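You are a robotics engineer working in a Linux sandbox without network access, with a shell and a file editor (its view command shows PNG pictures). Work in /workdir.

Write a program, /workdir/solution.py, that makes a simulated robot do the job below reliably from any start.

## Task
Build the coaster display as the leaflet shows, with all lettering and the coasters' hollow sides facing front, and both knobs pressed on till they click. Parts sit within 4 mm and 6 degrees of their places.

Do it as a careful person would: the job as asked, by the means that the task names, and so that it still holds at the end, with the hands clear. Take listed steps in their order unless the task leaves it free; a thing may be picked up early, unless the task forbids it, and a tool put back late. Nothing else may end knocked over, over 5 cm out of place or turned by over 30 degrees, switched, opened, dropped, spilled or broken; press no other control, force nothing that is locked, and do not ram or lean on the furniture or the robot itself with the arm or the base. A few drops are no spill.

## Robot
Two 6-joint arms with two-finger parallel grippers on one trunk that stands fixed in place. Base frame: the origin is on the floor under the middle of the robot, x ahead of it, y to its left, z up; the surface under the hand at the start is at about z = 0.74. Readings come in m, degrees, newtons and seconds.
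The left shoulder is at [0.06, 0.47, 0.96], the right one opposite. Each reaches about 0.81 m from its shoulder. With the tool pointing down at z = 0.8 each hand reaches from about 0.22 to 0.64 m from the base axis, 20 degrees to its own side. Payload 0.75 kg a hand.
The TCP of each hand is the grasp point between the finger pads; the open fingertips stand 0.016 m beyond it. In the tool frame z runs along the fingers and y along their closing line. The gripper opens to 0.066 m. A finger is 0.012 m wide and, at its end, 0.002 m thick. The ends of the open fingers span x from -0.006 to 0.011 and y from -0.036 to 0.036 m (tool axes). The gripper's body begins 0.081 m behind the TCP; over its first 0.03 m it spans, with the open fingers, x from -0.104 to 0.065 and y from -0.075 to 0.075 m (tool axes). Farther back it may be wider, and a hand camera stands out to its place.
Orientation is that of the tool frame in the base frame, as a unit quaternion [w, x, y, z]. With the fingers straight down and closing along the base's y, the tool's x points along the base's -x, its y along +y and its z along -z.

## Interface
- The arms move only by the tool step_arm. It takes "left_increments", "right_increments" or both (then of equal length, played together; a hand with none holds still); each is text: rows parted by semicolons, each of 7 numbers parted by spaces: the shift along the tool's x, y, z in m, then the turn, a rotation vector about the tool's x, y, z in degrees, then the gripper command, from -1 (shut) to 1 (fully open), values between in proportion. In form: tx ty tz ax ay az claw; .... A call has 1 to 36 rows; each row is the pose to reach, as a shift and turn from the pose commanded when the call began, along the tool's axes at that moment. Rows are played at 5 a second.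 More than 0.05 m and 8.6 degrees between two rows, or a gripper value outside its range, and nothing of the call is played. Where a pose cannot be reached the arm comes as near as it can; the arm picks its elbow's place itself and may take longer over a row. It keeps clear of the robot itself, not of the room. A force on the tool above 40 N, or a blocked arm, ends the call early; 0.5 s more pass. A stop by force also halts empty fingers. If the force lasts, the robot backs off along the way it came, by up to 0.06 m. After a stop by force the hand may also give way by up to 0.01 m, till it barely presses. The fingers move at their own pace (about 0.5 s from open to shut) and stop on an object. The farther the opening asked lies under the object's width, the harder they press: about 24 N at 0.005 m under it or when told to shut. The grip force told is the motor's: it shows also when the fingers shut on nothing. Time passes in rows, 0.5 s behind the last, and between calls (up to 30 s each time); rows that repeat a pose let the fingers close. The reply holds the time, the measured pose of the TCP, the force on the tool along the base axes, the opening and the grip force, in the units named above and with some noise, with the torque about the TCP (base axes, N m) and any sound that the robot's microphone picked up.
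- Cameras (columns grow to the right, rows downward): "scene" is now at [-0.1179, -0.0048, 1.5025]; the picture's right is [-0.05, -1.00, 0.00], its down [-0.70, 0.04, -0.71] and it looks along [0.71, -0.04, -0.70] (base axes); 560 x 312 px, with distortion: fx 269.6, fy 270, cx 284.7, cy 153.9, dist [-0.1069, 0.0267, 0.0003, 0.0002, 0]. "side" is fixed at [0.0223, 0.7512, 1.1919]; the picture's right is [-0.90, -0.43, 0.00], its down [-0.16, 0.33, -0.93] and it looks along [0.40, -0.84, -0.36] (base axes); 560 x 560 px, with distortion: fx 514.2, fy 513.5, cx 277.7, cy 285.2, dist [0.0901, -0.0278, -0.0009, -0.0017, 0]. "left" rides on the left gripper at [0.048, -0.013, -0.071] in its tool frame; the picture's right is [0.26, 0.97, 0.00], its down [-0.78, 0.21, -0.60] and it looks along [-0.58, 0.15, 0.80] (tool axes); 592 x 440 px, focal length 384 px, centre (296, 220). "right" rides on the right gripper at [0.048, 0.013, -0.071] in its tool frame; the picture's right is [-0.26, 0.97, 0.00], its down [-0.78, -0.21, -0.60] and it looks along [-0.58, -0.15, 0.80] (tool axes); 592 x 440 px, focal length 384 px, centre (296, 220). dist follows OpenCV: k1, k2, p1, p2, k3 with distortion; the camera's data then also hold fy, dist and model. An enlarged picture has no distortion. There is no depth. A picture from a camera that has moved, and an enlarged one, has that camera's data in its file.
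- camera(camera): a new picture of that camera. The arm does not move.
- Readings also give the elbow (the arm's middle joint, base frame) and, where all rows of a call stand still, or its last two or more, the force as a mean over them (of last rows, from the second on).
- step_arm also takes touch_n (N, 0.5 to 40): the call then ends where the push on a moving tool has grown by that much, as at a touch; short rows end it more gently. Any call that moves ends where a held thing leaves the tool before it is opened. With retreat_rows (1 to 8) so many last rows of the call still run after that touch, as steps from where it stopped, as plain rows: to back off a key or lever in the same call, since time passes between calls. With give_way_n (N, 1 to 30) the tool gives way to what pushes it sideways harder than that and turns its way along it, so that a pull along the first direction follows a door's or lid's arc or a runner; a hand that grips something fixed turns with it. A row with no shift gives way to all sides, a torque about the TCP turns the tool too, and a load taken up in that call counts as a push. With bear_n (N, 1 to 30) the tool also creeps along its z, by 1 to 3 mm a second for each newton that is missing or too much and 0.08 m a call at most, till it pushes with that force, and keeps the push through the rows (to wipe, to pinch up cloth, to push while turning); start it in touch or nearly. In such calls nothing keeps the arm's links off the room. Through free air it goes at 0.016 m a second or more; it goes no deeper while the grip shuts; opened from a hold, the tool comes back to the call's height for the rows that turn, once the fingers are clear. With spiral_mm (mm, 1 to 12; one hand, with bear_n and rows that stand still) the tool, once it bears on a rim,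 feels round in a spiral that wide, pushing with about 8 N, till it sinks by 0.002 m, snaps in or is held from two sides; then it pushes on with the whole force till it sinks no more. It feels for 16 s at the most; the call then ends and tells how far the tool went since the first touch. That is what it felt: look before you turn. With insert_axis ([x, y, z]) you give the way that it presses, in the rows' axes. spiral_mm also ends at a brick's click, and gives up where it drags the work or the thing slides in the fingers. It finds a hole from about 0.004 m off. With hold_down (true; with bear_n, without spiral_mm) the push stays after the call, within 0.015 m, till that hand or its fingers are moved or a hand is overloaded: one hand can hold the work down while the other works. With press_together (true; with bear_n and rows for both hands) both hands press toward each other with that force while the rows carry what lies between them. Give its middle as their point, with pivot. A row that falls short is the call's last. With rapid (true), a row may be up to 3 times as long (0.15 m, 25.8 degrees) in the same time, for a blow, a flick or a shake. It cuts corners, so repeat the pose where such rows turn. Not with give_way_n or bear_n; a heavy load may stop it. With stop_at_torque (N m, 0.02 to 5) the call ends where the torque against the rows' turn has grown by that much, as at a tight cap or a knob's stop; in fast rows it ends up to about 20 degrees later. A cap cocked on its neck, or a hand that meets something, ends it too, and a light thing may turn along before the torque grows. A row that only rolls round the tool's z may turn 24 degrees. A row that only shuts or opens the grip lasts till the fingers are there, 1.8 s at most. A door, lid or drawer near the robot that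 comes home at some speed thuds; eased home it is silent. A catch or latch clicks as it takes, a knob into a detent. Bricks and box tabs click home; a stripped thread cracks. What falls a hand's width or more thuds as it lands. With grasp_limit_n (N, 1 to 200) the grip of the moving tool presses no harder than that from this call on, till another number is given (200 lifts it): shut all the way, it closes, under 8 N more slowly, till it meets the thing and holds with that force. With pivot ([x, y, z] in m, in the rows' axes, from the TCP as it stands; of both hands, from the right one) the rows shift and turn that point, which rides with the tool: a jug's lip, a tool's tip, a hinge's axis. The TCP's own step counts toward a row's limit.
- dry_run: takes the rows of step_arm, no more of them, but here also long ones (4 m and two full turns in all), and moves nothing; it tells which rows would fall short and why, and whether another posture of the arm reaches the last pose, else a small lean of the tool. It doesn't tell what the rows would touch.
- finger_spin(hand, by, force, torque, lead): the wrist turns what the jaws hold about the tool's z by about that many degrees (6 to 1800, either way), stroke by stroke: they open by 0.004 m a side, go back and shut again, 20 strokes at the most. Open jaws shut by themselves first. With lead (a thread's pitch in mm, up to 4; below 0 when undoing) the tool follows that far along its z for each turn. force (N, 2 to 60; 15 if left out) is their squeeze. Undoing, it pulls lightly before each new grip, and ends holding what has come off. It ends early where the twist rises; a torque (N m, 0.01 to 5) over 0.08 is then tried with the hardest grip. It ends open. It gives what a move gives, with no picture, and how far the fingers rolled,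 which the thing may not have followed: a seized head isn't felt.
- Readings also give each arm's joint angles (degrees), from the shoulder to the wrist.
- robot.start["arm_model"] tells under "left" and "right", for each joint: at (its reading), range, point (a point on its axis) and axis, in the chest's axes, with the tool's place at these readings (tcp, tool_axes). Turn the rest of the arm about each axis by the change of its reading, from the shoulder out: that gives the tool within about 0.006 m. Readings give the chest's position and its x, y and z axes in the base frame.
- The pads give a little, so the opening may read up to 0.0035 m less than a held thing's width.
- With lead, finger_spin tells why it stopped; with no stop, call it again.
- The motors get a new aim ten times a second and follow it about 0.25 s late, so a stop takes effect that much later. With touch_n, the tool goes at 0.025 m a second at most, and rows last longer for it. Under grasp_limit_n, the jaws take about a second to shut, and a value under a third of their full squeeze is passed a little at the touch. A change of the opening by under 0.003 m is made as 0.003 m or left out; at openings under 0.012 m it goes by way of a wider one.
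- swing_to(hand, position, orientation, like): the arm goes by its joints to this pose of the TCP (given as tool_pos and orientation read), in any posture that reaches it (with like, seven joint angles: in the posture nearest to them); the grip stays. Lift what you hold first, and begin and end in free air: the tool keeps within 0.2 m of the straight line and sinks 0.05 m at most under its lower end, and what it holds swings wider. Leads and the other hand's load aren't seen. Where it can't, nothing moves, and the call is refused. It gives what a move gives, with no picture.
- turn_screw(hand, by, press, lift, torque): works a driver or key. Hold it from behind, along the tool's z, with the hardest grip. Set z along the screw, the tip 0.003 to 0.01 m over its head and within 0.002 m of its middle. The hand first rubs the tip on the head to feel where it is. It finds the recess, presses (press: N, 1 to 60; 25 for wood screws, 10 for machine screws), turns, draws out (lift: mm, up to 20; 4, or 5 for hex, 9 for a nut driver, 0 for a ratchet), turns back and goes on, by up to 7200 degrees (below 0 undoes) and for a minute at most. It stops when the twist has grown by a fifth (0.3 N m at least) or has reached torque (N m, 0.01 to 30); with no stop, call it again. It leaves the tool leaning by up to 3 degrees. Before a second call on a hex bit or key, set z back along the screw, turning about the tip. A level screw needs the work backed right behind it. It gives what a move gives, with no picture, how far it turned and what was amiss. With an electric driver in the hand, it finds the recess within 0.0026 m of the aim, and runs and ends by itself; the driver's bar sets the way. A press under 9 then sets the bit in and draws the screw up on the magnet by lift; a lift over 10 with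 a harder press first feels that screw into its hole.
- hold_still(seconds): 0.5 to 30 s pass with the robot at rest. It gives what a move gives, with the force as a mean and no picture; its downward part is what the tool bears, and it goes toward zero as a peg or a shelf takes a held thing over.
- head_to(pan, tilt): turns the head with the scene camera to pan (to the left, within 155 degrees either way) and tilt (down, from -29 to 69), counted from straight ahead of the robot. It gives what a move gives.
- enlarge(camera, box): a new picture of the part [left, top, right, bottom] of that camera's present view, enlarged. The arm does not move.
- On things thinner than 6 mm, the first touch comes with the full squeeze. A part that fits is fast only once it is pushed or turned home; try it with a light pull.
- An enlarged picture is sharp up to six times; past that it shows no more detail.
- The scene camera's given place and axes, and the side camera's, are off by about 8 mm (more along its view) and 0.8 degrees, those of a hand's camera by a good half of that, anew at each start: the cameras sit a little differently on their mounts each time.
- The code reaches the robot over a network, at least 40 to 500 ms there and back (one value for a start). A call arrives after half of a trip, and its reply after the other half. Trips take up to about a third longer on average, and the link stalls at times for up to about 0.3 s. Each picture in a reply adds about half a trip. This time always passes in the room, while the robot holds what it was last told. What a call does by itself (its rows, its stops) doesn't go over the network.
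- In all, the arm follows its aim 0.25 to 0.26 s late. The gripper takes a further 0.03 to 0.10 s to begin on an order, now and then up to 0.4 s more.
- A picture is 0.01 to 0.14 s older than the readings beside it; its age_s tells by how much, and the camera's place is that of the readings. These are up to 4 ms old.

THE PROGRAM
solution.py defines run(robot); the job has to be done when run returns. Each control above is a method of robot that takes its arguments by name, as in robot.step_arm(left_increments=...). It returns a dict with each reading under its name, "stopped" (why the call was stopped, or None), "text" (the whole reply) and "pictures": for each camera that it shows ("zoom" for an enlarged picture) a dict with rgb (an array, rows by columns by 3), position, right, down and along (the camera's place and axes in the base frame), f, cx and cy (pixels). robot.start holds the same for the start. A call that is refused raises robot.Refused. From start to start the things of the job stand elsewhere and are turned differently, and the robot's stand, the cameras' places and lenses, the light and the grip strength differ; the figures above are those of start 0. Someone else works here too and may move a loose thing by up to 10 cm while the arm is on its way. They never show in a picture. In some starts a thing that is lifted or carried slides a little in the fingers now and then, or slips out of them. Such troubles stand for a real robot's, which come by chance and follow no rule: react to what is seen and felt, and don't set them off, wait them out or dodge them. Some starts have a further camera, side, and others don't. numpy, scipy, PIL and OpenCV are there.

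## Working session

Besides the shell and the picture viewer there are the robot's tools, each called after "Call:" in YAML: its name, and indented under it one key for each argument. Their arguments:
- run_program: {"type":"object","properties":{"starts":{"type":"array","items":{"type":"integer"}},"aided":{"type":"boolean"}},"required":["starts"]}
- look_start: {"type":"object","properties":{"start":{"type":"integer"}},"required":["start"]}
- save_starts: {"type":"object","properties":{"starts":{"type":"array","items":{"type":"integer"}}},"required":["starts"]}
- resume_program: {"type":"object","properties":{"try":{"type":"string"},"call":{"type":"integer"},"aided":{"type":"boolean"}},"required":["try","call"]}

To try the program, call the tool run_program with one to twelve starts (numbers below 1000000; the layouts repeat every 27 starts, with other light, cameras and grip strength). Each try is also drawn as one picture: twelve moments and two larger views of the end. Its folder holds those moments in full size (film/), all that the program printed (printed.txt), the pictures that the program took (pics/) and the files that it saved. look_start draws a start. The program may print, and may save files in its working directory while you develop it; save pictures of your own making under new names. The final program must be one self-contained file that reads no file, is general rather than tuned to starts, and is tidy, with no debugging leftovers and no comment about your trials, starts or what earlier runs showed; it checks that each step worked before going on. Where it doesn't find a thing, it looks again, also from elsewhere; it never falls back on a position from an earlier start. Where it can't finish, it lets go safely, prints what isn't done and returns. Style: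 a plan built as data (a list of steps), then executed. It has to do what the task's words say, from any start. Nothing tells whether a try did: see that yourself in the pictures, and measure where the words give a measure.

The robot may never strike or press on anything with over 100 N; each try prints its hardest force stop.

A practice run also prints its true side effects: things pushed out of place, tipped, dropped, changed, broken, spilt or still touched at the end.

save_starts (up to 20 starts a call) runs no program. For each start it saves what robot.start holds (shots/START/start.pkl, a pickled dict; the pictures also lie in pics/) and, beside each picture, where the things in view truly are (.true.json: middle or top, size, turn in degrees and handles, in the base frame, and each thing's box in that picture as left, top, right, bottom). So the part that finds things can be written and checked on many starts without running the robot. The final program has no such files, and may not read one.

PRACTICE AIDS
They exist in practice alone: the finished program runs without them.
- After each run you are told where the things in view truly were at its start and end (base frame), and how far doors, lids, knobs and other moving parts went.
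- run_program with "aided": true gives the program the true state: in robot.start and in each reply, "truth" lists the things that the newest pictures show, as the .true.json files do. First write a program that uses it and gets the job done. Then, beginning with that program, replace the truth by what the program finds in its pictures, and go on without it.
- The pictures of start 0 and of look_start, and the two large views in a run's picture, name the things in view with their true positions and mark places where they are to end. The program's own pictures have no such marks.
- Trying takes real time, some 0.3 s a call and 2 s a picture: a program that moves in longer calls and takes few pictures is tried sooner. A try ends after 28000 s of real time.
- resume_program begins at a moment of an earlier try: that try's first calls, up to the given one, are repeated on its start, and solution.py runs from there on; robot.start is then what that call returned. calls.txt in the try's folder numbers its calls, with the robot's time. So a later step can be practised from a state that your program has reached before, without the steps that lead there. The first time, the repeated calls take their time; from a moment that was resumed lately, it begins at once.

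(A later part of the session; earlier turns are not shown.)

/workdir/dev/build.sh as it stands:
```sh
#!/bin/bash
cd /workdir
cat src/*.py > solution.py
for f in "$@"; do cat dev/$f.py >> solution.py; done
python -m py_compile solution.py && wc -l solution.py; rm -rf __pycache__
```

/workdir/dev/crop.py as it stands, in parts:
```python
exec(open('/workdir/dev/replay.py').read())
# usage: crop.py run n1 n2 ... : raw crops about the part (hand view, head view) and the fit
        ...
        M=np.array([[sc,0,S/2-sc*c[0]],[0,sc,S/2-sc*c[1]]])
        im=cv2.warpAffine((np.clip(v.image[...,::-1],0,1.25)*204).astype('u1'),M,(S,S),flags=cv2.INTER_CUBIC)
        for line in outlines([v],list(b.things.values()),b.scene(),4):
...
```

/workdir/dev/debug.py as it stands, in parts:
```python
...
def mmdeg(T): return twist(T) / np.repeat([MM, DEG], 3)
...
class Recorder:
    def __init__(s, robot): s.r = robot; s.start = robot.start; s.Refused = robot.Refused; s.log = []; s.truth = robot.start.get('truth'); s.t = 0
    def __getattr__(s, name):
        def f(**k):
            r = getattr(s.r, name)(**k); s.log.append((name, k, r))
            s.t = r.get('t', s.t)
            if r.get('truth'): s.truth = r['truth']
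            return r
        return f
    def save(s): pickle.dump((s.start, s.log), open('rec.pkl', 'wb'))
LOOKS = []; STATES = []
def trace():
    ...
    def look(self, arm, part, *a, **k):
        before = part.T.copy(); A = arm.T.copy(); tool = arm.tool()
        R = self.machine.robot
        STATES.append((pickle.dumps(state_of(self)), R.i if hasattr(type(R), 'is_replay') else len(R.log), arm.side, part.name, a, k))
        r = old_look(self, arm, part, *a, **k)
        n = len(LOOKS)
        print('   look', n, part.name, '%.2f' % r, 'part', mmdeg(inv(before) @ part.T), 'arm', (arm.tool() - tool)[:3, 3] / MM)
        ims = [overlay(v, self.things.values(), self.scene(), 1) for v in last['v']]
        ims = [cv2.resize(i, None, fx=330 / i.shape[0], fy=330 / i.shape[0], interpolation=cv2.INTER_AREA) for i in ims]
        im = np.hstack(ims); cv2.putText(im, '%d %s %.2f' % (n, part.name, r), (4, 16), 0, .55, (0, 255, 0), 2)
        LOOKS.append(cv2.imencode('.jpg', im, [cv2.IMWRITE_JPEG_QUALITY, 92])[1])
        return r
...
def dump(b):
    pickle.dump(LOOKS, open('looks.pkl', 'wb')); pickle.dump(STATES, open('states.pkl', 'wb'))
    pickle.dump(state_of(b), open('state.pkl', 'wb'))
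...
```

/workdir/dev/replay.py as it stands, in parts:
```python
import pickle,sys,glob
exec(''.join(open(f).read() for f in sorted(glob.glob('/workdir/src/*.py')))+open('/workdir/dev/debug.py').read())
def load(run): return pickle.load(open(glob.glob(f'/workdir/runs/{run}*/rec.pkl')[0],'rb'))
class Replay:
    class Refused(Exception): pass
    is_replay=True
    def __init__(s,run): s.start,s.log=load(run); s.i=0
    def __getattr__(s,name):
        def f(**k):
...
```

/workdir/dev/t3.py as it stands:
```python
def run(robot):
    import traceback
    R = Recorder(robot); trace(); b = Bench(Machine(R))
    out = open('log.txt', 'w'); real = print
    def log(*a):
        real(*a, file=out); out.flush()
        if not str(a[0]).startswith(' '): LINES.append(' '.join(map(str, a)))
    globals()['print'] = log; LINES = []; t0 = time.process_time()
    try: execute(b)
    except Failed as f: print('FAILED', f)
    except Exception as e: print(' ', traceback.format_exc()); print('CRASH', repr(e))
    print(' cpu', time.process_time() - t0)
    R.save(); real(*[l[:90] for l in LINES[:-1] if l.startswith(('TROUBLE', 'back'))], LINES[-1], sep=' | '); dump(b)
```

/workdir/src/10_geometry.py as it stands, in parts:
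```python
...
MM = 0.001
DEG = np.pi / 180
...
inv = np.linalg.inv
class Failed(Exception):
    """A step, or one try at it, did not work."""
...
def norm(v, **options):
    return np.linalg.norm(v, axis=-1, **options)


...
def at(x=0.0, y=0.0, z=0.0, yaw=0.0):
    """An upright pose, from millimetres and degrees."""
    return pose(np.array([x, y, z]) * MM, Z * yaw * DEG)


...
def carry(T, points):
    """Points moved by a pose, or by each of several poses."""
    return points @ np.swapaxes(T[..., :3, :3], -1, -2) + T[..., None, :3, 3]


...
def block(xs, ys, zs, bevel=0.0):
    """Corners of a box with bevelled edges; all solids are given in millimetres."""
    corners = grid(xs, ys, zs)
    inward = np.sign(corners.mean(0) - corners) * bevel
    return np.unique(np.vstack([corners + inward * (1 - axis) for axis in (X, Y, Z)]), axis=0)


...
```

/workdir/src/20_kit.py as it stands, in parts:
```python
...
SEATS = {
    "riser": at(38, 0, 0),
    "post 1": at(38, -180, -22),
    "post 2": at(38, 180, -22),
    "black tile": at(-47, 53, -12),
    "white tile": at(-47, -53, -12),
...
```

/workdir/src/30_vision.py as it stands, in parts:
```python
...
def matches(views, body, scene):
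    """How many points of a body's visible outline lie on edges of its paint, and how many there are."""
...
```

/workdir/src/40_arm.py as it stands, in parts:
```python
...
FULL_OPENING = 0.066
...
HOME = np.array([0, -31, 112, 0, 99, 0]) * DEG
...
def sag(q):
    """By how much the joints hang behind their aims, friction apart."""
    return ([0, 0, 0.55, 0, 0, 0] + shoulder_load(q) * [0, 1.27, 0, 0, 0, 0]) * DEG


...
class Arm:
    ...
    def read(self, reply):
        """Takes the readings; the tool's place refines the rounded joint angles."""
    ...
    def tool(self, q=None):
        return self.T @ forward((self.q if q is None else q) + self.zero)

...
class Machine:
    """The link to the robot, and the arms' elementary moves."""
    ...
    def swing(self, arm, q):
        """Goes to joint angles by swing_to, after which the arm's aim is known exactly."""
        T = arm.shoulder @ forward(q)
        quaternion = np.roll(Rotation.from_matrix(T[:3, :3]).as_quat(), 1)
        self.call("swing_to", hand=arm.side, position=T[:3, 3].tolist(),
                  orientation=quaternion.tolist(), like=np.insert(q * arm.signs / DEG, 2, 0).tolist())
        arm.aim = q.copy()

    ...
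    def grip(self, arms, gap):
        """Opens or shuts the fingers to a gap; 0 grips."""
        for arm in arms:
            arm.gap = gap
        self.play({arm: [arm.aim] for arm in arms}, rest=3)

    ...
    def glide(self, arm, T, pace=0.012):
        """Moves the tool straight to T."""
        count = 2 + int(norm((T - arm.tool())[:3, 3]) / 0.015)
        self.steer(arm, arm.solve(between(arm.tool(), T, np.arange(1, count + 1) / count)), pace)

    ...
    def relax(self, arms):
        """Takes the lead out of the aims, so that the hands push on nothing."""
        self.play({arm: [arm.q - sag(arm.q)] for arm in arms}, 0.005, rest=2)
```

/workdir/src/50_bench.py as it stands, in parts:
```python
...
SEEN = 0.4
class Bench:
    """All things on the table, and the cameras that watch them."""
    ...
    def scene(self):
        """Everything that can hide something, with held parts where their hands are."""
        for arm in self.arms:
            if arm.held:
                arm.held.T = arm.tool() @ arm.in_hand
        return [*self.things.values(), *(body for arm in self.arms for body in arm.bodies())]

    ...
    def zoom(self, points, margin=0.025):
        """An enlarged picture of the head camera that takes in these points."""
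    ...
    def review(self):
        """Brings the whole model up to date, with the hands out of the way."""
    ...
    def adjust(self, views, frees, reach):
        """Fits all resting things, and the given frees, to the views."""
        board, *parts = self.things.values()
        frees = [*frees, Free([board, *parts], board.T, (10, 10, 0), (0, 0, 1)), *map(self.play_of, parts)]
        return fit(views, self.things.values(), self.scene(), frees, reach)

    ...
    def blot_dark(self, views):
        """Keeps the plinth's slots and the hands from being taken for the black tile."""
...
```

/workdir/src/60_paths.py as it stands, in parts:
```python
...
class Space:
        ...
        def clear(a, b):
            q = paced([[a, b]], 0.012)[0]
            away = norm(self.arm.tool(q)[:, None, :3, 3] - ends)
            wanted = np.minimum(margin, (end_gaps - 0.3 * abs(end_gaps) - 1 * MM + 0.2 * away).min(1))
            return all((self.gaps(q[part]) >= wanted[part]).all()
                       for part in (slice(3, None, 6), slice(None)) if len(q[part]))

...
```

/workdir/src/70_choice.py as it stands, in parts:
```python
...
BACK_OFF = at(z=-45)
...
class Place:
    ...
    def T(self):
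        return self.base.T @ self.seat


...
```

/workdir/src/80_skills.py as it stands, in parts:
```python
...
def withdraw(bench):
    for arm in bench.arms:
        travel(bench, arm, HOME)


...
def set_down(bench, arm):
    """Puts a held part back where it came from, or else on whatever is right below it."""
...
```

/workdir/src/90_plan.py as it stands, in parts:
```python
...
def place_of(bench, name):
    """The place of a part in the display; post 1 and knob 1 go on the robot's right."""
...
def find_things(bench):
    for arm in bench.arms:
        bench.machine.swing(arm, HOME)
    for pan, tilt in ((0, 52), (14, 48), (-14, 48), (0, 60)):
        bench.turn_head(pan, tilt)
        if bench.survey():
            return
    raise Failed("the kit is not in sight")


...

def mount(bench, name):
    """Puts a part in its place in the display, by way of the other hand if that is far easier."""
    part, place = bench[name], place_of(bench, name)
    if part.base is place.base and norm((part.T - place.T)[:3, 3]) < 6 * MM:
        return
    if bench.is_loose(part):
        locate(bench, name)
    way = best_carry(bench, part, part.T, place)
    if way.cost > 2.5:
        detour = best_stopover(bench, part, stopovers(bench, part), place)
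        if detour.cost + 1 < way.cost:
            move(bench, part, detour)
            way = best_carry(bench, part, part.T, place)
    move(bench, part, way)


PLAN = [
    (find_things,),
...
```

```bash
cd /workdir; sed -i 's/np.clip(v.image\[...,::-1\]/np.clip((v.rgb\/v.white)[...,::-1]/' dev/crop.py; python - <<'E'
def sub(f,a,b,n=1):
    s=open(f).read(); assert a in s,(f,a); open(f,'w').write(s.replace(a,b,n))
f='dev/debug.py'
sub(f,"s.truth = robot.start.get('truth'); s.t = 0","s.truth = robot.start.get('truth'); s.t = 0; s.file = open('rec.pkl', 'wb'); pickle.dump(robot.start, s.file)")
sub(f,"s.log.append((name, k, r))","s.log.append(name); pickle.dump((name, k, r), s.file)")
sub(f,"pickle.dump((s.start, s.log), open('rec.pkl', 'wb'))","s.file.close()")
f='dev/replay.py'
sub(f,"def load(run): return pickle.load(open(glob.glob(f'/workdir/runs/{run}*/rec.pkl')[0],'rb'))","""def load(run):
    f=open(glob.glob(f'/workdir/runs/{run}*/rec.pkl')[0],'rb'); first=pickle.load(f); log=[]
    if isinstance(first,tuple): return first
    while True:
        try: log.append(pickle.load(f))
        except Exception: return first,log""")
E
python - <<'E'
import re,glob,numpy as np
for f in sorted(glob.glob('/workdir/runs/02[345]*/log.txt')):
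    out=[];held=False
    for l in open(f):
        if l.startswith('  grip'): held=True;k=0
        if l.startswith('  left') or l.startswith('TROUBLE'): held=False
        m=re.match(r'   look (\d+) (.*) ([\d.]+) part \[(.*?)\] arm \[(.*?)\]',l)
        if m and held:
            d=np.array(m[4].split(),float);k+=1
            if np.linalg.norm(d[:3])>4.5 or np.linalg.norm(d[3:])>5: out.append('%s#%s.%d %s'%(m[2],m[1],k,d.round().astype(int)))
    print(f.split('/')[3],*out,sep='\n   ')
E
```

```text
023_start41
   riser#1.1 [-1  0 33  0  1  0]
   riser#2.2 [  57 -444   -7   -1   -2   91]
   riser#3.3 [ -3   7 -25   1   1   0]
   riser#4.4 [ 0  1 -8  0  0  0]
   sign#7.1 [-3 -3 64  0  0  0]
   sign#8.2 [ 147 -493  -38    1   -1  -85]
   sign#9.3 [  0  -9 -23  -1   0  -1]
   sign#10.4 [  0   4 -11   1   0   0]
   riser#15.1 [ 3  8 29  1  0  0]
   riser#17.3 [  3   7 -19   0   1  -1]
   riser#18.4 [  0  -1 -23   0   0   0]
   post 1#21.1 [ 0  1 38  0 -1  0]
   post 1#23.3 [  3  -8 -29  -1   0   0]
   post 1#24.4 [  1   2 -32   0   0   0]
   post 2#27.1 [-4  2 36  1  1  0]
   post 2#29.3 [ -2   3 -25   1   1   0]
   post 2#30.4 [  1  -1 -30   0   0   0]
   black tile#33.1 [-3  1 29  1 -1  1]
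   black tile#35.3 [ 14   5 -28   2 -13   1]
   black tile#36.4 [-15  -2  -3  -1  14   2]
   black tile#38.6 [  4   1 -34   0  -7   1]
   black tile#39.7 [-24 -12 -19  -3   7   2]
   white tile#42.1 [-3  1 29  0  0  0]
   white tile#44.3 [  1   1 -28   1  -1   0]
   white tile#45.4 [ -1   0 -23   0   0  -1]
   green coaster#48.1 [-3 -2 35  0  0  0]
   green coaster#50.3 [  2   4 -22   0   0   0]
   green coaster#51.4 [ -1   9 -28  -1  -1   0]
   blue coaster#54.1 [-3 -2 32  0  0  0]
   blue coaster#56.3 [  5   1 -20   1  -1   0]
   blue coaster#57.4 [ -2  -3 -28  -1   1  -1]
   purple coaster#60.1 [-3 -1 33  0  0  0]
   purple coaster#62.3 [  1   1 -22   0  -1   0]
   purple coaster#63.4 [ -1   0 -27   0   0   0]
   red coaster#66.1 [-4  0 35  0  0  0]
   red coaster#68.3 [  1   6 -25   0  -1  -1]
   red coaster#69.4 [  1   7 -26   0  -1  -1]
   orange coaster#72.1 [-3 -2 34  0  0  0]
   orange coaster#74.3 [  6   1 -27   1  -1   0]
   orange coaster#75.4 [ -1  -2 -29  -1   0   0]
   yellow coaster#78.1 [-3 -1 33  0  0  1]
   yellow coaster#80.3 [  0   1 -21   1   0   1]
   yellow coaster#81.4 [  0  -3 -27  -1   0   0]
   sign#84.1 [-2 -5 66  0  0  0]
   sign#86.3 [  2  -3 -14   0   0   0]
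   sign#87.4 [ -1  -3 -60   0   1   0]
   knob 1#90.1 [ 2  0 27  2 -1  0]
   knob 1#92.3 [  4  -2 -22   0   0   0]
   knob 1#93.4 [  1  -2 -19  -1   0   0]
   knob 2#96.1 [-4 -1 27 -1  3  0]
   knob 2#98.3 [  1  -2 -21   0   0   0]
   knob 2#99.4 [ 1 -2 -9  0  2 -1]
   knob 2#100.5 [ 1  1  0  3 -9  0]
   knob 2#101.6 [ -6   2 -24  -4  10   0]
   knob 2#102.7 [  3   1 -12   1  -6   0]
   knob 2#104.9 [  1  -2 -21   0   0   0]
   knob 2#105.10 [-5 -1 -8 -1  4  1]
   knob 2#107.12 [  2   1 -15  -1  -4   0]
   knob 2#108.13 [-5 -4 -9  0  4  1]
   knob 2#110.15 [  5   0 -18  -2  -1   0]
   knob 2#111.16 [  1  -2 -16   1  -1   0]
   knob 2#113.18 [  0   0 -23   0  -1   0]
   knob 2#114.19 [-7  3 -6  1  1  0]
   knob 2#120.1 [-4  1 27  0  2  0]
   knob 2#122.3 [  4   1 -19   0  -6   0]
   knob 2#123.4 [-1 -3 -9  0  7 -1]
   knob 2#125.6 [  2   2 -22   0   2   0]
   knob 2#126.7 [ 1 -2 -8  0  2  0]
   knob 2#128.9 [  0   0 -21   0   2   0]
   knob 2#129.10 [ 1 -1 -9  0  1  0]
   knob 2#131.12 [  6  -1 -17   0  -2   0]
   knob 2#132.13 [ -5   0 -10   0   3   0]
   knob 2#134.15 [  2  -2 -19   0   3   0]
   knob 2#135.16 [ -3  -2 -16   0   0   0]
   knob 2#137.18 [  0  -1 -22   0   0   0]
   knob 2#138.19 [-5  2 -8  0  1  0]
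   knob 2#144.1 [-5  0 27  0  0  0]
   knob 2#145.2 [ 5  0  2  1 -4  0]
   knob 2#146.3 [ -4  -3 -24  -1   2   0]
   knob 2#147.4 [ 1 -1 -7  1  0 -1]
   knob 2#148.5 [-2  0 -5 -1 -9  0]
   knob 2#149.6 [  8   1 -15   0   4   0]
   knob 2#150.7 [ -9   2 -12   0   8   0]
   knob 2#152.9 [  2  -5 -23   0  -1  -1]
   knob 2#153.10 [ -1   4 -15   0   0   0]
   knob 2#155.12 [  1   0 -24   0   2   0]
   knob 2#156.13 [  0  -2 -11   0  -1   1]
   knob 2#158.15 [  1  -1 -24  -1   0   0]
   knob 2#159.16 [ -1  -1 -16   0   1   0]
   knob 2#161.18 [ -2   1 -21   0   0   0]
   knob 2#162.19 [ -2   1 -10   0   3   0]
023_start48
   riser#1.1 [ 2  2 35  1  0  0]
   riser#2.2 [  36 -387   -1   -2    1   86]
   riser#3.3 [  0   6 -25   1   0   0]
   riser#4.4 [ 0  0 -9  0  0  0]
   sign#7.1 [ 0  6 62  0  0  0]
   sign#8.2 [135 437 -37   1  -1 -90]
   sign#9.3 [ -1  -6 -26  -2   0   0]
   sign#10.4 [ -1   3 -10   1   0   0]
   knob 1#13.1 [-2  0 29  0  1  0]
   knob 1#14.2 [-31 132  10  11   3 -14]
   knob 1#15.3 [  3  -9 -30  -8  -4  -1]
   knob 1#16.4 [-2  0 -7 -1 -1  0]
   riser#25.1 [ 0  3 29  0  0  0]
   riser#27.3 [  4   5 -22   0   1   0]
   riser#28.4 [ -1  -2 -23  -1  -1   0]
   post 1#31.1 [ 2 -1 40  0 -1  0]
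   post 1#33.3 [ -3  -3 -28   0   1   0]
   post 1#34.4 [  0   0 -33   0   0   0]
   post 2#37.1 [-2  0 37  0  0  0]
   post 2#39.3 [  2   3 -22   0   0   0]
   post 2#40.4 [  0   0 -30   0   0   0]
   white tile#43.1 [-1  1 31  1  0  1]
   white tile#45.3 [ -5   5 -27   3   0   1]
   white tile#46.4 [  2  -5 -23  -2   0   0]
   black tile#49.1 [-2  0 30  1  1  0]
   black tile#51.3 [ -4   2 -26   1  -3   0]
   black tile#52.4 [ -5  -8 -13  -5   7  -2]
   black tile#54.6 [  3  -2 -25   0  -4   0]
   black tile#55.7 [ -6   0 -20   0   8  -1]
   purple coaster#58.1 [-6 -1 36  0  2  1]
   purple coaster#60.3 [  2  -6 -18   1   1   0]
   purple coaster#61.4 [  0 -16 -23   0   0   0]
   blue coaster#64.1 [-5 -2 33 -1  2  0]
   blue coaster#66.3 [  3  -2 -22   0   0   0]
   blue coaster#67.4 [  2  -4 -29   1   0   0]
   green coaster#70.1 [-4 -2 35  0  0  0]
   green coaster#72.3 [ -2   0 -22   1  -2   1]
   green coaster#73.4 [  0   1 -26   0   1   0]
   yellow coaster#76.1 [-5 -3 33 -1  1  0]
   yellow coaster#78.3 [  4  -3 -26   1   0   0]
   yellow coaster#79.4 [  0  -9 -25   0   0   0]
   orange coaster#82.1 [-5 -4 35 -1  0 -1]
   orange coaster#84.3 [  1  -2 -24   0   0   0]
   orange coaster#85.4 [  1  -4 -27   0   0   0]
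   red coaster#88.1 [-5 -3 34 -1  1  0]
   red coaster#90.3 [ -4  -1 -24  -1   1   0]
   red coaster#91.4 [  3   0 -28   0   0   0]
   sign#94.1 [ 1 -3 71  0  0  0]
   sign#96.3 [  3  -7 -22   0   1   0]
   sign#97.4 [  1  -2 -55  -2   0  -1]
   knob 1#100.1 [-3  0 29  1  1  0]
   knob 1#102.3 [  6   3 -28   1   0   1]
   knob 1#103.4 [-2 -1 -8  0  0  0]
   knob 1#106.1 [-2  5 29  0 -3  0]
   knob 1#107.2 [ 3 -4 -1 -2  1  0]
   knob 1#108.3 [ -2   5 -20   3  -1   1]
   knob 1#109.4 [  0  -5 -18  -2  -2   0]
   knob 2#112.1 [-2  0 25  1  0  0]
   knob 2#114.3 [  5   2 -27   2  -1   0]
   knob 2#115.4 [ -1   0 -18   2   1   0]
024_start59
   riser#1.1 [ 3 -2 33 -1 -1  0]
   riser#2.2 [ 52 448  -5   2   1 -90]
   riser#3.3 [  2  -5 -24  -1  -2  -1]
   riser#4.4 [-1  1 -9  0  1  0]
   sign#7.1 [ 1  2 65  0  0  0]
   sign#8.2 [ -42  495  -42   -1    1 -102]
   sign#9.3 [  4   8 -23   1   0   0]
   sign#10.4 [  0  -1 -11   0   0   0]
   riser#15.1 [-1 -4 28 -1  1  0]
   riser#17.3 [  5  -4 -21  -1   3   1]
   riser#18.4 [ -1   2 -22   1  -1   0]
   post 1#21.1 [ 1  1 39  0 -1  0]
   post 1#23.3 [  5  -6 -36  -2  -1   0]
   post 1#24.4 [ -1   1 -27   0   1   0]
   post 2#27.1 [ 0  1 39  0 -1  0]
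   post 2#29.3 [  0   2 -24   0   0   0]
   post 2#30.4 [  1   0 -29   0   1   0]
   white tile#33.1 [-1  0 30  1 -1  0]
   white tile#35.3 [  0   1 -27   1   0   0]
   white tile#36.4 [  0  -2 -18  -2   0   0]
   black tile#39.1 [-2  1 29  0  0  0]
   black tile#41.3 [  2   1 -25   1   0   0]
   black tile#42.4 [ -1  -1 -23   0   0   0]
   purple coaster#45.1 [-4 -2 35 -1  2  0]
   purple coaster#47.3 [  0  -7 -20   1   1  -1]
   purple coaster#48.4 [  0 -14 -25   0   1   0]
   blue coaster#51.1 [-3 -1 34  0  1  0]
   blue coaster#53.3 [  1  -1 -22   0   0  -1]
   blue coaster#54.4 [  1  -4 -28   0   0   0]
   green coaster#57.1 [-3 -2 36  0  0  0]
   green coaster#59.3 [ -1   1 -20   1  -2   0]
   green coaster#60.4 [ -1   1 -28   0   0   0]
   yellow coaster#63.1 [-3 -2 34  0  0  0]
   yellow coaster#65.3 [  4  -5 -26   0   0  -1]
   yellow coaster#66.4 [ -1  -7 -24   0   0   0]
   orange coaster#69.1 [-4 -3 35  0  0  0]
   orange coaster#71.3 [  1   2 -22   0   0   0]
   orange coaster#72.4 [  1   1 -29   0   0   0]
   red coaster#75.1 [-3 -2 35  0  1  0]
   red coaster#77.3 [ -1  -1 -24  -1   1   0]
   red coaster#78.4 [  1   0 -28   0   0   0]
   sign#81.1 [-3  2 64  0  2  0]
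   sign#83.3 [ -1   2 -24   0   0   0]
   sign#84.4 [  3   3 -57   0  -1   0]
   knob 1#87.1 [-3  2 27  0  1  1]
   knob 1#89.3 [  0  -6 -27  -1   0   0]
   knob 1#90.4 [ 0  2 -8  0  0  0]
   knob 1#93.1 [ 0  0 28 -1  0  0]
   knob 1#95.3 [ -2   3 -20   0   0   0]
   knob 1#96.4 [ -2  -1 -19   0   0   0]
   knob 2#99.1 [-2  1 28  0  1  0]
   knob 2#101.3 [ -2   1 -22   1   0   0]
   knob 2#102.4 [ -1  -2 -17  -1   1   0]
024_start68
   riser#1.1 [ 3  5 37  2  0  0]
   riser#2.2 [  52 -449   -2   -1    1   91]
   riser#3.3 [ -3   7 -20   0   1  -1]
   riser#4.4 [ 0  0 -9  0  0  0]
   sign#7.1 [-2 -3 65 -1  0  0]
   sign#8.2 [ 147 -494  -44    1   -1  -85]
   sign#9.3 [ -2  -9 -25  -2   1  -1]
   sign#10.4 [  0   2 -10   0   0   0]
   riser#15.1 [ 0  5 27  0  0  0]
   riser#16.2 [-1  1 -5  1 -1  0]
   riser#17.3 [  2   3 -16   0   1  -1]
   riser#18.4 [  0  -3 -22  -1   0   0]
   post 1#21.1 [ 0  2 39  0 -1  0]
   post 1#23.3 [  3  -6 -32  -1   0   0]
   post 1#24.4 [ -3   0 -28   0   2   0]
   post 2#27.1 [-1  1 37  1 -1  0]
   post 2#29.3 [  1   0 -23   0  -1   0]
   post 2#30.4 [  0   1 -30   1   0   0]
   black tile#33.1 [-3  0 29  0  1  0]
   black tile#35.3 [  3   4 -24   0  -1   1]
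   black tile#36.4 [  0   0 -22   1   0   0]
   white tile#39.1 [-1  1 29  0  0 -1]
   white tile#41.3 [  1   1 -26   2  -1  -1]
   white tile#42.4 [ -2   1 -20  -2   1   1]
   green coaster#45.1 [-4 -1 39  0  0  0]
   green coaster#46.2 [ 2 -1  6  0 -1  0]
   green coaster#47.3 [ -1   4 -30   0   1   0]
   green coaster#48.4 [  0   6 -24  -1   0   0]
   blue coaster#51.1 [-5 -2 32  0  0  0]
   blue coaster#53.3 [  3   5 -19   0  -1   0]
   blue coaster#54.4 [ -2   2 -30   0   1   0]
   purple coaster#57.1 [-3 -2 32  0  0  0]
   purple coaster#59.3 [  1   1 -19   0  -1   0]
   purple coaster#60.4 [ -2  -1 -28   0   0   0]
   red coaster#63.1 [-5 -1 34  0  0  0]
   red coaster#65.3 [  6  10 -18   0  -1   0]
   red coaster#66.4 [ -2   8 -26  -1   0   0]
   orange coaster#69.1 [-4 -3 35  0  0 -1]
   orange coaster#71.3 [  6   7 -27   1  -2   0]
   orange coaster#72.4 [ -1   4 -26   0   0   0]
   yellow coaster#75.1 [-4 -2 35  0  0  0]
   yellow coaster#77.3 [  4   1 -24   1  -1   0]
   yellow coaster#78.4 [ -1   1 -26   0   1   0]
   sign#81.1 [ 0 -5 65 -1 -1  0]
   sign#83.3 [  1  -3 -18   0   4   0]
   sign#84.4 [  4  -3 -60   1  -3   0]
   knob 1#87.1 [ 0  0 27  1  0  0]
   knob 1#89.3 [ -6   0 -34   1   0   0]
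   knob 1#90.4 [  1  -2 -15  -1   0   0]
   knob 2#93.1 [-3  0 27  0  1  0]
   knob 2#95.3 [ -2  -3 -21   0  -1   0]
   knob 2#96.4 [  1   0 -18   0   0   0]
025_start64
   riser#1.1 [ 2  2 32  1 -1  0]
   riser#2.2 [  48 -447   -2   -2    1   90]
   riser#3.3 [  2   8 -22   1  -1  -1]
   riser#4.4 [ -1  -3 -10  -1   0   0]
   sign#7.1 [-2  3 64  0  0  0]
   sign#8.2 [203 456 -38   1   0 -98]
   sign#9.3 [  3   2 -23  -1  -1   0]
   sign#10.4 [ -2   1 -10   0   1   0]
   riser#15.1 [ 1  2 28  0  0  0]
   riser#17.3 [  2   6 -23   1   1   0]
   riser#18.4 [ -2  -3 -22  -1   1   0]
   post 1#21.1 [-1  1 39  0  0  0]
   post 1#23.3 [ -3  -5 -32  -1   1   0]
   post 1#24.4 [  1   4 -30   1  -1   0]
   post 2#27.1 [-7 -2 37 -1  1  0]
   post 2#28.2 [ 6  2  1  1 -2  0]
   post 2#29.3 [ -2  -5 -22  -1   2   0]
   post 2#30.4 [ -4   0 -31  -1   2   0]
   white tile#33.1 [-2  3 29  1  0  1]
   white tile#35.3 [  1  -4 -26   1   1   0]
   white tile#36.4 [  1   2 -17  -1  -1   1]
   black tile#39.1 [-2  2 31  1  0  0]
   black tile#41.3 [  2   4 -26   0  -1   0]
   black tile#42.4 [ -1  -1 -22   0   0   0]
   purple coaster#45.1 [-4 -1 34  0  1  0]
   purple coaster#47.3 [ -2 -18 -20   0   0   0]
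   purple coaster#48.4 [  0 -16 -23   1   0   0]
   blue coaster#51.1 [-3 -1 33  0  1  1]
   blue coaster#53.3 [  2   3 -19   0   0   0]
   blue coaster#54.4 [  0   6 -28   0   0   0]
   green coaster#57.1 [-2 -2 36  0  1  0]
   green coaster#59.3 [  0   0 -22  -1  -1   0]
   green coaster#60.4 [  0   1 -28   0   0   0]
   yellow coaster#63.1 [-4 -2 34  0  1  0]
   yellow coaster#65.3 [  4 -10 -23   0   0   0]
   yellow coaster#66.4 [  1 -11 -25   0   0   0]
   orange coaster#69.1 [-2 -1 35  0  1  0]
   orange coaster#71.3 [  0  -3 -21   0   0   0]
   orange coaster#72.4 [  1   0 -29   1   0   0]
   red coaster#75.1 [-2 -1 35  0  1  0]
   red coaster#77.3 [  3  -1 -23   0   0   0]
   red coaster#78.4 [  0   1 -27   0   0   0]
   sign#81.1 [-1 -3 66  0  0  0]
   sign#83.3 [  2  -5 -20   0   1   0]
   sign#84.4 [  4  -3 -60   0   0   0]
   knob 1#87.1 [ 0  2 30  1  0  0]
   knob 1#89.3 [  2  -5 -26   0  -1   1]
   knob 1#90.4 [-1  0 -9  0  0  0]
   knob 1#93.1 [-1  0 28  0  0  0]
   knob 1#95.3 [  2   1 -23   0  -1   0]
   knob 1#96.4 [ -5  -1 -18  -1   1  -1]
   knob 1#97.5 [5 0 0 0 0 0]
   knob 2#99.1 [-3  0 27  0  1  0]
   knob 2#101.3 [  3   1 -22  -1   0   0]
   knob 2#102.4 [  0   1 -17   1   0   0]
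025_start70
   riser#1.1 [-2 -3 26  0  0  0]
   riser#2.2 [  53 -442   -5   -1    0   90]
   riser#3.3 [  0   0 -25   1  -2   0]
   riser#4.4 [-1 -2 -8  0  0  0]
   sign#7.1 [-1 -2 65  0  0  0]
   sign#8.2 [ 198 -542  -36   -2   -1   92]
   sign#9.3 [ -1   6 -26   1  -1   0]
   sign#10.4 [-2 -2 -9 -1  1  0]
   riser#15.1 [ 2  4 27  0  0  0]
   riser#17.3 [  0   2 -19   0   0   0]
   riser#18.4 [  0   1 -24   0   0   0]
   post 1#21.1 [ 0  1 36  0 -1  0]
   post 1#23.3 [  2  -4 -21  -1  -1   1]
   post 1#24.4 [ -1   1 -29  -1   0   0]
   post 1#27.1 [-1  0 39  0  0  0]
   post 1#29.3 [ -6   1 -26   0   1  -1]
   post 1#30.4 [  0  -4 -29  -1   0   0]
   post 2#33.1 [-1  2 39  0  0  0]
   post 2#35.3 [  2  -1 -21   0  -1   0]
   post 2#36.4 [  2  -2 -30  -2   0   0]
   white tile#39.1 [-2  2 29  1  0  0]
   white tile#41.3 [  0  -3 -28   0   1   1]
   white tile#42.4 [ 1  0 -7  1 -1  0]
   white tile#44.6 [  2  -2 -18  -1   0   1]
   white tile#45.7 [ -3   3 -21   1   0  -1]
   black tile#48.1 [-1  0 31  0  0  0]
   black tile#50.3 [  3   5 -24   1   0   0]
   black tile#51.4 [  0  -3 -22  -1   0   0]
   purple coaster#54.1 [-4 -1 35  0  0  0]
   purple coaster#56.3 [ -4  -9 -19   0   0  -1]
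   purple coaster#57.4 [  4 -11 -27   1   0   1]
   blue coaster#60.1 [-4  0 33  0  0  0]
   blue coaster#62.3 [  0   1 -19   1  -1   0]
   blue coaster#63.4 [  1  -3 -27   0   0   0]
   green coaster#66.1 [-2 -2 36 -1  0  0]
   green coaster#68.3 [ -4   2 -20   0   0   0]
   green coaster#69.4 [  1   0 -27   0   0   0]
   yellow coaster#72.1 [-3 -2 34  0  0  0]
   yellow coaster#74.3 [  2  -6 -25   0   0   0]
   yellow coaster#75.4 [  0  -5 -26   0   0   0]
   orange coaster#78.1 [-3 -2 35  0 -1  0]
   orange coaster#80.3 [ -2  -2 -23  -1   0   0]
   orange coaster#81.4 [  0   1 -28   0   0   0]
   red coaster#84.1 [-3  0 34  0  0  0]
   red coaster#86.3 [ -2   0 -22   0   0   0]
   red coaster#87.4 [  1   0 -29   0   0   0]
   sign#90.1 [ 3  3 67  0  0  0]
   sign#92.3 [ -3   6 -21  -1   1   0]
   sign#93.4 [  3   2 -59   1  -1   0]
   knob 1#96.1 [-2  2 26  1  1  0]
   knob 1#98.3 [  7   0 -25   1  -1   0]
   knob 1#99.4 [ -2  -2 -10   0   0   0]
   knob 1#102.1 [-1  2 26  1  0  0]
   knob 1#104.3 [  1   3 -18   0   0   0]
   knob 1#105.4 [ -1  -3 -17   0   0   0]
   knob 2#108.1 [-3  1 26  0  1  0]
   knob 2#110.3 [  0   0 -20   0   0   0]
   knob 2#111.4 [  1  -2 -19   0  -1   0]
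025_start76
   riser#1.1 [ 3  2 33  1 -1  0]
   riser#2.2 [  53 -448   -1   -1    2   91]
   riser#3.3 [  1   7 -22   1  -1   0]
   riser#4.4 [  0   0 -11   0   0   0]
   sign#7.1 [-2 -5 63  0  0  0]
   sign#8.2 [ 272 -529  -38   -1   -1  103]
   sign#9.3 [  2   1 -22   1   0   0]
   sign#10.4 [ -1   1 -10   0   0   0]
   knob 1#13.1 [ 0  1 26  0  0  0]
   knob 1#14.2 [-8 83  5  0 -1  0]
   knob 1#15.3 [ -4   3 -21   0   0   0]
   knob 1#16.4 [  0   1 -11   0   0   0]
   riser#21.1 [ 2  5 29  0  0  0]
   riser#23.3 [  4   7 -18   1   0   0]
   riser#24.4 [ -1  -2 -24  -1   0   0]
   post 1#27.1 [ 2  1 39  0 -1  0]
   post 1#29.3 [  0   0 -22   0   0  -1]
   post 1#30.4 [  1   2 -30   1   0   0]
   post 1#33.1 [-1  0 38  0  0  0]
   post 1#35.3 [  2  -2 -26   0  -1   0]
   post 1#36.4 [  1   2 -30   0  -1   0]
   post 2#39.1 [ 2  0 40  0 -2  0]
   post 2#41.3 [  2   1 -23   1   0   0]
   post 2#42.4 [ -4  -3 -30  -1   3   0]
   white tile#45.1 [-2  0 31  1  0  0]
   white tile#47.3 [  0  -2 -23   1   0   0]
   white tile#48.4 [ -2  -1 -20   0   0   0]
   black tile#51.1 [ 1  1 29  1 -2  1]
   black tile#53.3 [  1   7 -31   2  -1   1]
   black tile#54.4 [ -1  -2 -20   0   0   0]
   purple coaster#57.1 [-7 -2 35  0  1  0]
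   purple coaster#59.3 [ -1  -9 -20   0   1   0]
   purple coaster#60.4 [  4 -12 -25   1  -1   0]
   blue coaster#63.1 [-5 -1 34  0  1  0]
   blue coaster#65.3 [  4   4 -18   1   0   0]
   blue coaster#66.4 [  0  -4 -26   0   0   0]
   green coaster#69.1 [-5 -1 35  0  0  0]
   green coaster#71.3 [  0  -1 -27  -1   0   0]
   green coaster#72.4 [  0   3 -25   1  -1   0]
   yellow coaster#75.1 [-4 -1 34  0  1  0]
   yellow coaster#77.3 [  2   0 -24   0   0   0]
   yellow coaster#78.4 [  1  -8 -26   0   0   0]
   orange coaster#81.1 [-6 -1 35  0  1  0]
   orange coaster#83.3 [  1  -1 -28  -1   0  -1]
   orange coaster#84.4 [  2   0 -28   0   0   0]
   red coaster#87.1 [-6 -1 34  0  1  0]
   red coaster#89.3 [ -1  -3 -26  -1   0   0]
   red coaster#90.4 [  1   2 -26   0   0   0]
   sign#93.1 [ 2  5 65  0  0  0]
   sign#95.3 [  1   6 -20   0   1   0]
   sign#96.4 [  3   0 -60   0   0   0]
   knob 1#99.1 [-1  0 29  0  0  0]
   knob 1#101.3 [  4   0 -25   1  -1   0]
   knob 1#102.4 [  1   0 -10   0   0   0]
   knob 1#105.1 [-1  3 25  1  0  0]
   knob 1#107.3 [  2   0 -21   0  -1   0]
   knob 1#108.4 [ -1  -3 -18  -1   1   0]
   knob 2#111.1 [-2  1 28  0  0  0]
   knob 2#113.3 [ -4   0 -22   0  -1   0]
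   knob 2#114.4 [  0  -1 -19   0   0   0]
025_start78
   riser#1.1 [ 1  1 33  1 -1  0]
   riser#2.2 [  54 -448    0   -2    1   91]
   riser#3.3 [  0   6 -25   1  -1   0]
   riser#4.4 [  1  -1 -10   0   0   0]
   sign#7.1 [ 2 -3 62  0  0  0]
   sign#8.2 [-101 -496  -37    0    1   94]
   sign#9.3 [  5  -4 -23  -1  -1   0]
   sign#10.4 [ -2   2 -11   0   1   0]
   knob 1#13.1 [ 0  0 29  0  0  0]
   knob 1#14.2 [-10  53   0   0   0  14]
   knob 1#15.3 [ -1   3 -20   0   0   1]
   knob 1#16.4 [  1   0 -10   0   0   0]
   riser#21.1 [ 0  4 26  1  0  0]
   riser#23.3 [  3   6 -22   1   0  -1]
   riser#24.4 [ -1  -1 -23   0   0   0]
   post 1#27.1 [-1 -1 39  0  0  0]
   post 1#29.3 [ -6  -1 -34   0   1   0]
   post 1#30.4 [  4  -3 -17   1  -2  -1]
   post 1#32.6 [  2   7 -24   1   0   0]
   post 1#33.7 [ -3  -5 -32  -1   1   0]
   post 2#36.1 [ 0  1 38  0 -1  0]
   post 2#38.3 [ -2  -1 -23   0   0   0]
   post 2#39.4 [  3   2 -31   1   0   0]
   white tile#42.1 [-1  1 31  1  0  1]
   white tile#44.3 [ -3   2 -26   1   0   1]
   white tile#45.4 [ -1  -2 -19   0   0   0]
   black tile#48.1 [-2  2 29  1  1  0]
   black tile#50.3 [ -1   2 -26  -1   0   0]
   black tile#51.4 [  0   0 -20   1   0   1]
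   purple coaster#54.1 [-6 -2 33  0  1  0]
   purple coaster#56.3 [  0 -11 -13   0   0   0]
   purple coaster#57.4 [  2 -19 -22   1   0   1]
   blue coaster#60.1 [-3 -2 32 -1  1  0]
   blue coaster#62.3 [  1   4 -21   0   0   0]
   blue coaster#63.4 [  1   5 -26   0  -1   0]
   green coaster#66.1 [-5 -3 34 -1  1 -1]
   green coaster#68.3 [ -1   2 -20  -1   0   0]
   green coaster#69.4 [  2   1 -29   1   0   0]
   yellow coaster#72.1 [-4 -3 33  0  1  0]
   yellow coaster#74.3 [  2  -6 -21   0   0   0]
   yellow coaster#75.4 [  1 -11 -27   1   0   0]
   orange coaster#78.1 [-6 -2 34  0  1  0]
   orange coaster#80.3 [ -1   0 -26   0   0   0]
   orange coaster#81.4 [  2   0 -26   0   0   0]
   red coaster#84.1 [-5 -1 33  0  1  0]
   red coaster#86.3 [ -1  -2 -27   0   1   0]
   red coaster#87.4 [  2  -2 -27   0   0   0]
   sign#90.1 [ 0 -3 65 -1  1  0]
   sign#92.3 [ -4   1 -24   0   1   0]
   sign#93.4 [  1   0 -58   0  -1   0]
   knob 1#96.1 [-1  0 28  0  0  0]
   knob 1#98.3 [  3   5 -29   1   0   0]
   knob 1#99.4 [-4 -5 -7 -1  1  0]
   knob 1#102.1 [-3  1 28  0  0  0]
   knob 1#104.3 [ -2   1 -21  -1   0   0]
   knob 1#105.4 [ -1   0 -20  -1   1   0]
   knob 2#108.1 [-1 -1 27  0  1  0]
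   knob 2#110.3 [ -2   0 -19   2   1   0]
   knob 2#111.4 [  2  -3 -19  -1   0   0]
```

```bash
cd /workdir; python - <<'E'
def sub(f,a,b,n=1):
    s=open(f).read(); assert a in s,(f,a); open(f,'w').write(s.replace(a,b,n))
sub('dev/debug.py',"before = part.T.copy(); A","self.scene(); before = part.T.copy(); A")
E
cat > dev/slides.py <<'E'
exec(open('/workdir/dev/replay.py').read())
for f in sorted(sum([glob.glob(f'/workdir/runs/{a}*/states.pkl') for a in sys.argv[1:]],[])):
    S=pickle.load(open(f,'rb')); out=[]; k=0
    D=[pickle.loads(s[0])['arms'][s[2]=='right'] for s in S]
    for n in range(len(S)-1):
        a,b=D[n],D[n+1]; k=k+1 if a['held'] else 0
        if a['held'] and S[n+1][3]==a['held']:
            d=mmdeg(b['in_hand']@inv(a['in_hand']))
            if norm(d[[0,2]])>4.5 or abs(d[4])>5: out.append('%s#%d.%d(%.0f %.0f %.0f°)'%(a['held'],n,k,d[0],d[2],d[4]))
    print(f.split('/')[3],*out[:8])
E
python dev/slides.py 02
```

```text
020_start0 post 2#32.4(-0 -0 -5°)
020_start1 riser#8.2(-1 6 1°)
020_start3 sign#1.1(-1 4 1°) post 1#26.2(-4 2 -1°)
021_start14
021_start21
021_start26 post 1#26.4(12 -101 55°)
021_start4 knob 1#89.1(1 -0 6°)
021_start7
021_start8
023_start41 black tile#35.3(-2 5 0°) black tile#36.4(2 -6 -0°) black tile#38.6(-2 4 0°) black tile#39.7(-3 9 -3°) knob 2#100.5(-1 1 9°) knob 2#101.6(-2 4 -1°) knob 2#102.7(-0 -3 6°) knob 2#122.3(-0 -1 9°)
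023_start48 knob 1#14.2(1 -1 11°) knob 1#106.1(2 -4 -2°)
024_start59
024_start68 riser#2.2(-1 6 1°) riser#16.2(-1 5 1°)
025_start64
025_start70
025_start76
025_start78
```

```bash
cd /workdir; python - <<'E'
def sub(f,a,b,n=1):
    s=open(f).read(); assert a in s,(f,a); open(f,'w').write(s.replace(a,b,n))
f='src/90_plan.py'
sub(f,'''            return
    raise Failed("the kit is not in sight")''','''            return
    bench.things.clear()
    raise Failed("the kit is not in sight")''')
sub(f,'''def mount(bench, name):
    """Puts a part in its place in the display, by way of the other hand if that is far easier."""
    part, place = bench[name], place_of(bench, name)
    if part.base is place.base and norm((part.T - place.T)[:3, 3]) < 6 * MM:
        return
''','''def is_mounted(bench, name):
    part, place = bench[name], place_of(bench, name)
    return part.base is place.base and norm((part.T - place.T)[:3, 3]) < 6 * MM


def mount(bench, name):
    """Puts a part in its place in the display, by way of the other hand if that is far easier."""
    if is_mounted(bench, name):
        return
    part, place = bench[name], place_of(bench, name)
''')
s=open(f).read()
s=s[:s.index('PLAN = [')]+'''def inspect(bench):
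    """Looks over the finished display, with the hands clear of it."""
    withdraw(bench)
    views = [bench.zoom(carry(bench["plinth"].T, block((-65, 65), (0, y), (0, 200)) * MM))
             for y in (200, -200)]
    bench.blot_dark(views)
    bench.adjust(views, [], 6)
    for name in SEATS:
        good, count = matches(views, bench[name], bench.scene())
        print('  inspect', name, round(good), count, mmdeg(inv(place_of(bench, name).T) @ bench[name].T))
        if not is_mounted(bench, name) or count > 40 and good < SEEN * count:
            raise Failed(f"the {name} is not in its place")


# Each step is an action and the parts that it is done to, one by one.
PLAN = [
    (find_things,),
    (calibrate,),
    (locate, "knob 1", "knob 2"),
    (set_aside, "riser", "sign", "knob 1", "knob 2"),
    (draw_plinth_near,),
    (mount, "riser"),
    (mount, "post 1", "post 2"),
    (mount, "black tile", "white tile"),
    (mount, "purple coaster", "blue coaster", "green coaster"),
    (mount, "yellow coaster", "orange coaster", "red coaster"),
    (mount, "sign"),
    (mount, "knob 1", "knob 2"),
    (inspect,),
]
TRIES = 4


def free_hand(bench, arm):
    """Sets down what a hand holds, and draws it back from whatever it is at."""
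    machine = bench.machine
    if arm.held:
        set_down(bench, arm)
    if abs(arm.q - HOME).max() > 5 * DEG:
        machine.relax([arm])
        machine.grip([arm], min(FULL_OPENING, max(arm.gap, arm.opening + 14 * MM)))
        arm.held = None
        machine.glide(arm, arm.tool() @ BACK_OFF, 0.008)
        machine.swing(arm, arm.q - sag(arm.q))


def recover(bench):
    """Frees the hands, takes them home and looks again where things are."""
    for _ in range(TRIES * bool(bench.things)):
        try:
            for arm in bench.arms:
                free_hand(bench, arm)
            withdraw(bench)
            return bench.review()
        except Failed as trouble:
            print(f"Trouble: {trouble}.")


def attempt(bench, action, *names):
    """Tries an action a few times, and tells whether it has worked."""
    for _ in range(TRIES):
        try:
            action(bench, *names)
            return True
        except Failed as trouble:
            print(f"Trouble: {trouble}.")
            recover(bench)
    return False


def farthest_first(bench, names):
    """The order in which parts from one rack need not be carried over one another."""
    rack = np.mean([bench[name].T[1, 3] for name in names])
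    return sorted(names, key=lambda name: -abs(place_of(bench, name).T[1, 3] - rack))


def execute(bench):
    """Works through the plan, and returns the steps that are left undone."""
    for number, (action, *names) in enumerate(PLAN):
        if action is mount and bench[names[0]].kind != "knob":
            names = farthest_first(bench, names)
        for done in range(max(1, len(names))):
            if not attempt(bench, action, *names[done:done + 1]):
                return [(action, *names[done:]), *PLAN[number + 1:]]
    return []


def run(robot):
    undone = execute(Bench(Machine(robot)))
    for action, *names in undone:
        print("Not done:", action.__name__.replace("_", " "), ", ".join(names))
    if not undone:
        print("The display is built.")
'''
open(f,'w').write(s)
f='dev/t3.py'
sub(f,"    try: execute(b)\n    except Failed as f: print('FAILED', f)\n","    try: u = execute(b); print('UNDONE %s %s' % (u[0][0].__name__, u[0][1:]) if u else 'BUILT')\n")
sub(f,"'TROUBLE', 'back'","'Trouble', 'back'")
sub(f,"        real(*a, file=out)","        if str(a[0]).startswith('Trouble'): a = (*a, len(R.log))\n        real(*a, file=out)")
sub(f,"LINES[:-1] if","LINES[:-1][:400] if")
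E
dev/build.sh debug t3; cat dev/t3.py
```

```text
2016 solution.py
def run(robot):
    import traceback
    R = Recorder(robot); trace(); b = Bench(Machine(R))
    out = open('log.txt', 'w'); real = print
    def log(*a):
        if str(a[0]).startswith('Trouble'): a = (*a, len(R.log))
        real(*a, file=out); out.flush()
        if not str(a[0]).startswith(' '): LINES.append(' '.join(map(str, a)))
    globals()['print'] = log; LINES = []; t0 = time.process_time()
    try: u = execute(b); print('UNDONE %s %s' % (u[0][0].__name__, u[0][1:]) if u else 'BUILT')
    except Exception as e: print(' ', traceback.format_exc()); print('CRASH', repr(e))
    print(' cpu', time.process_time() - t0)
    R.save(); real(*[l[:90] for l in LINES[:-1][:400] if l.startswith(('Trouble', 'back'))], LINES[-1], sep=' | '); dump(b)
```

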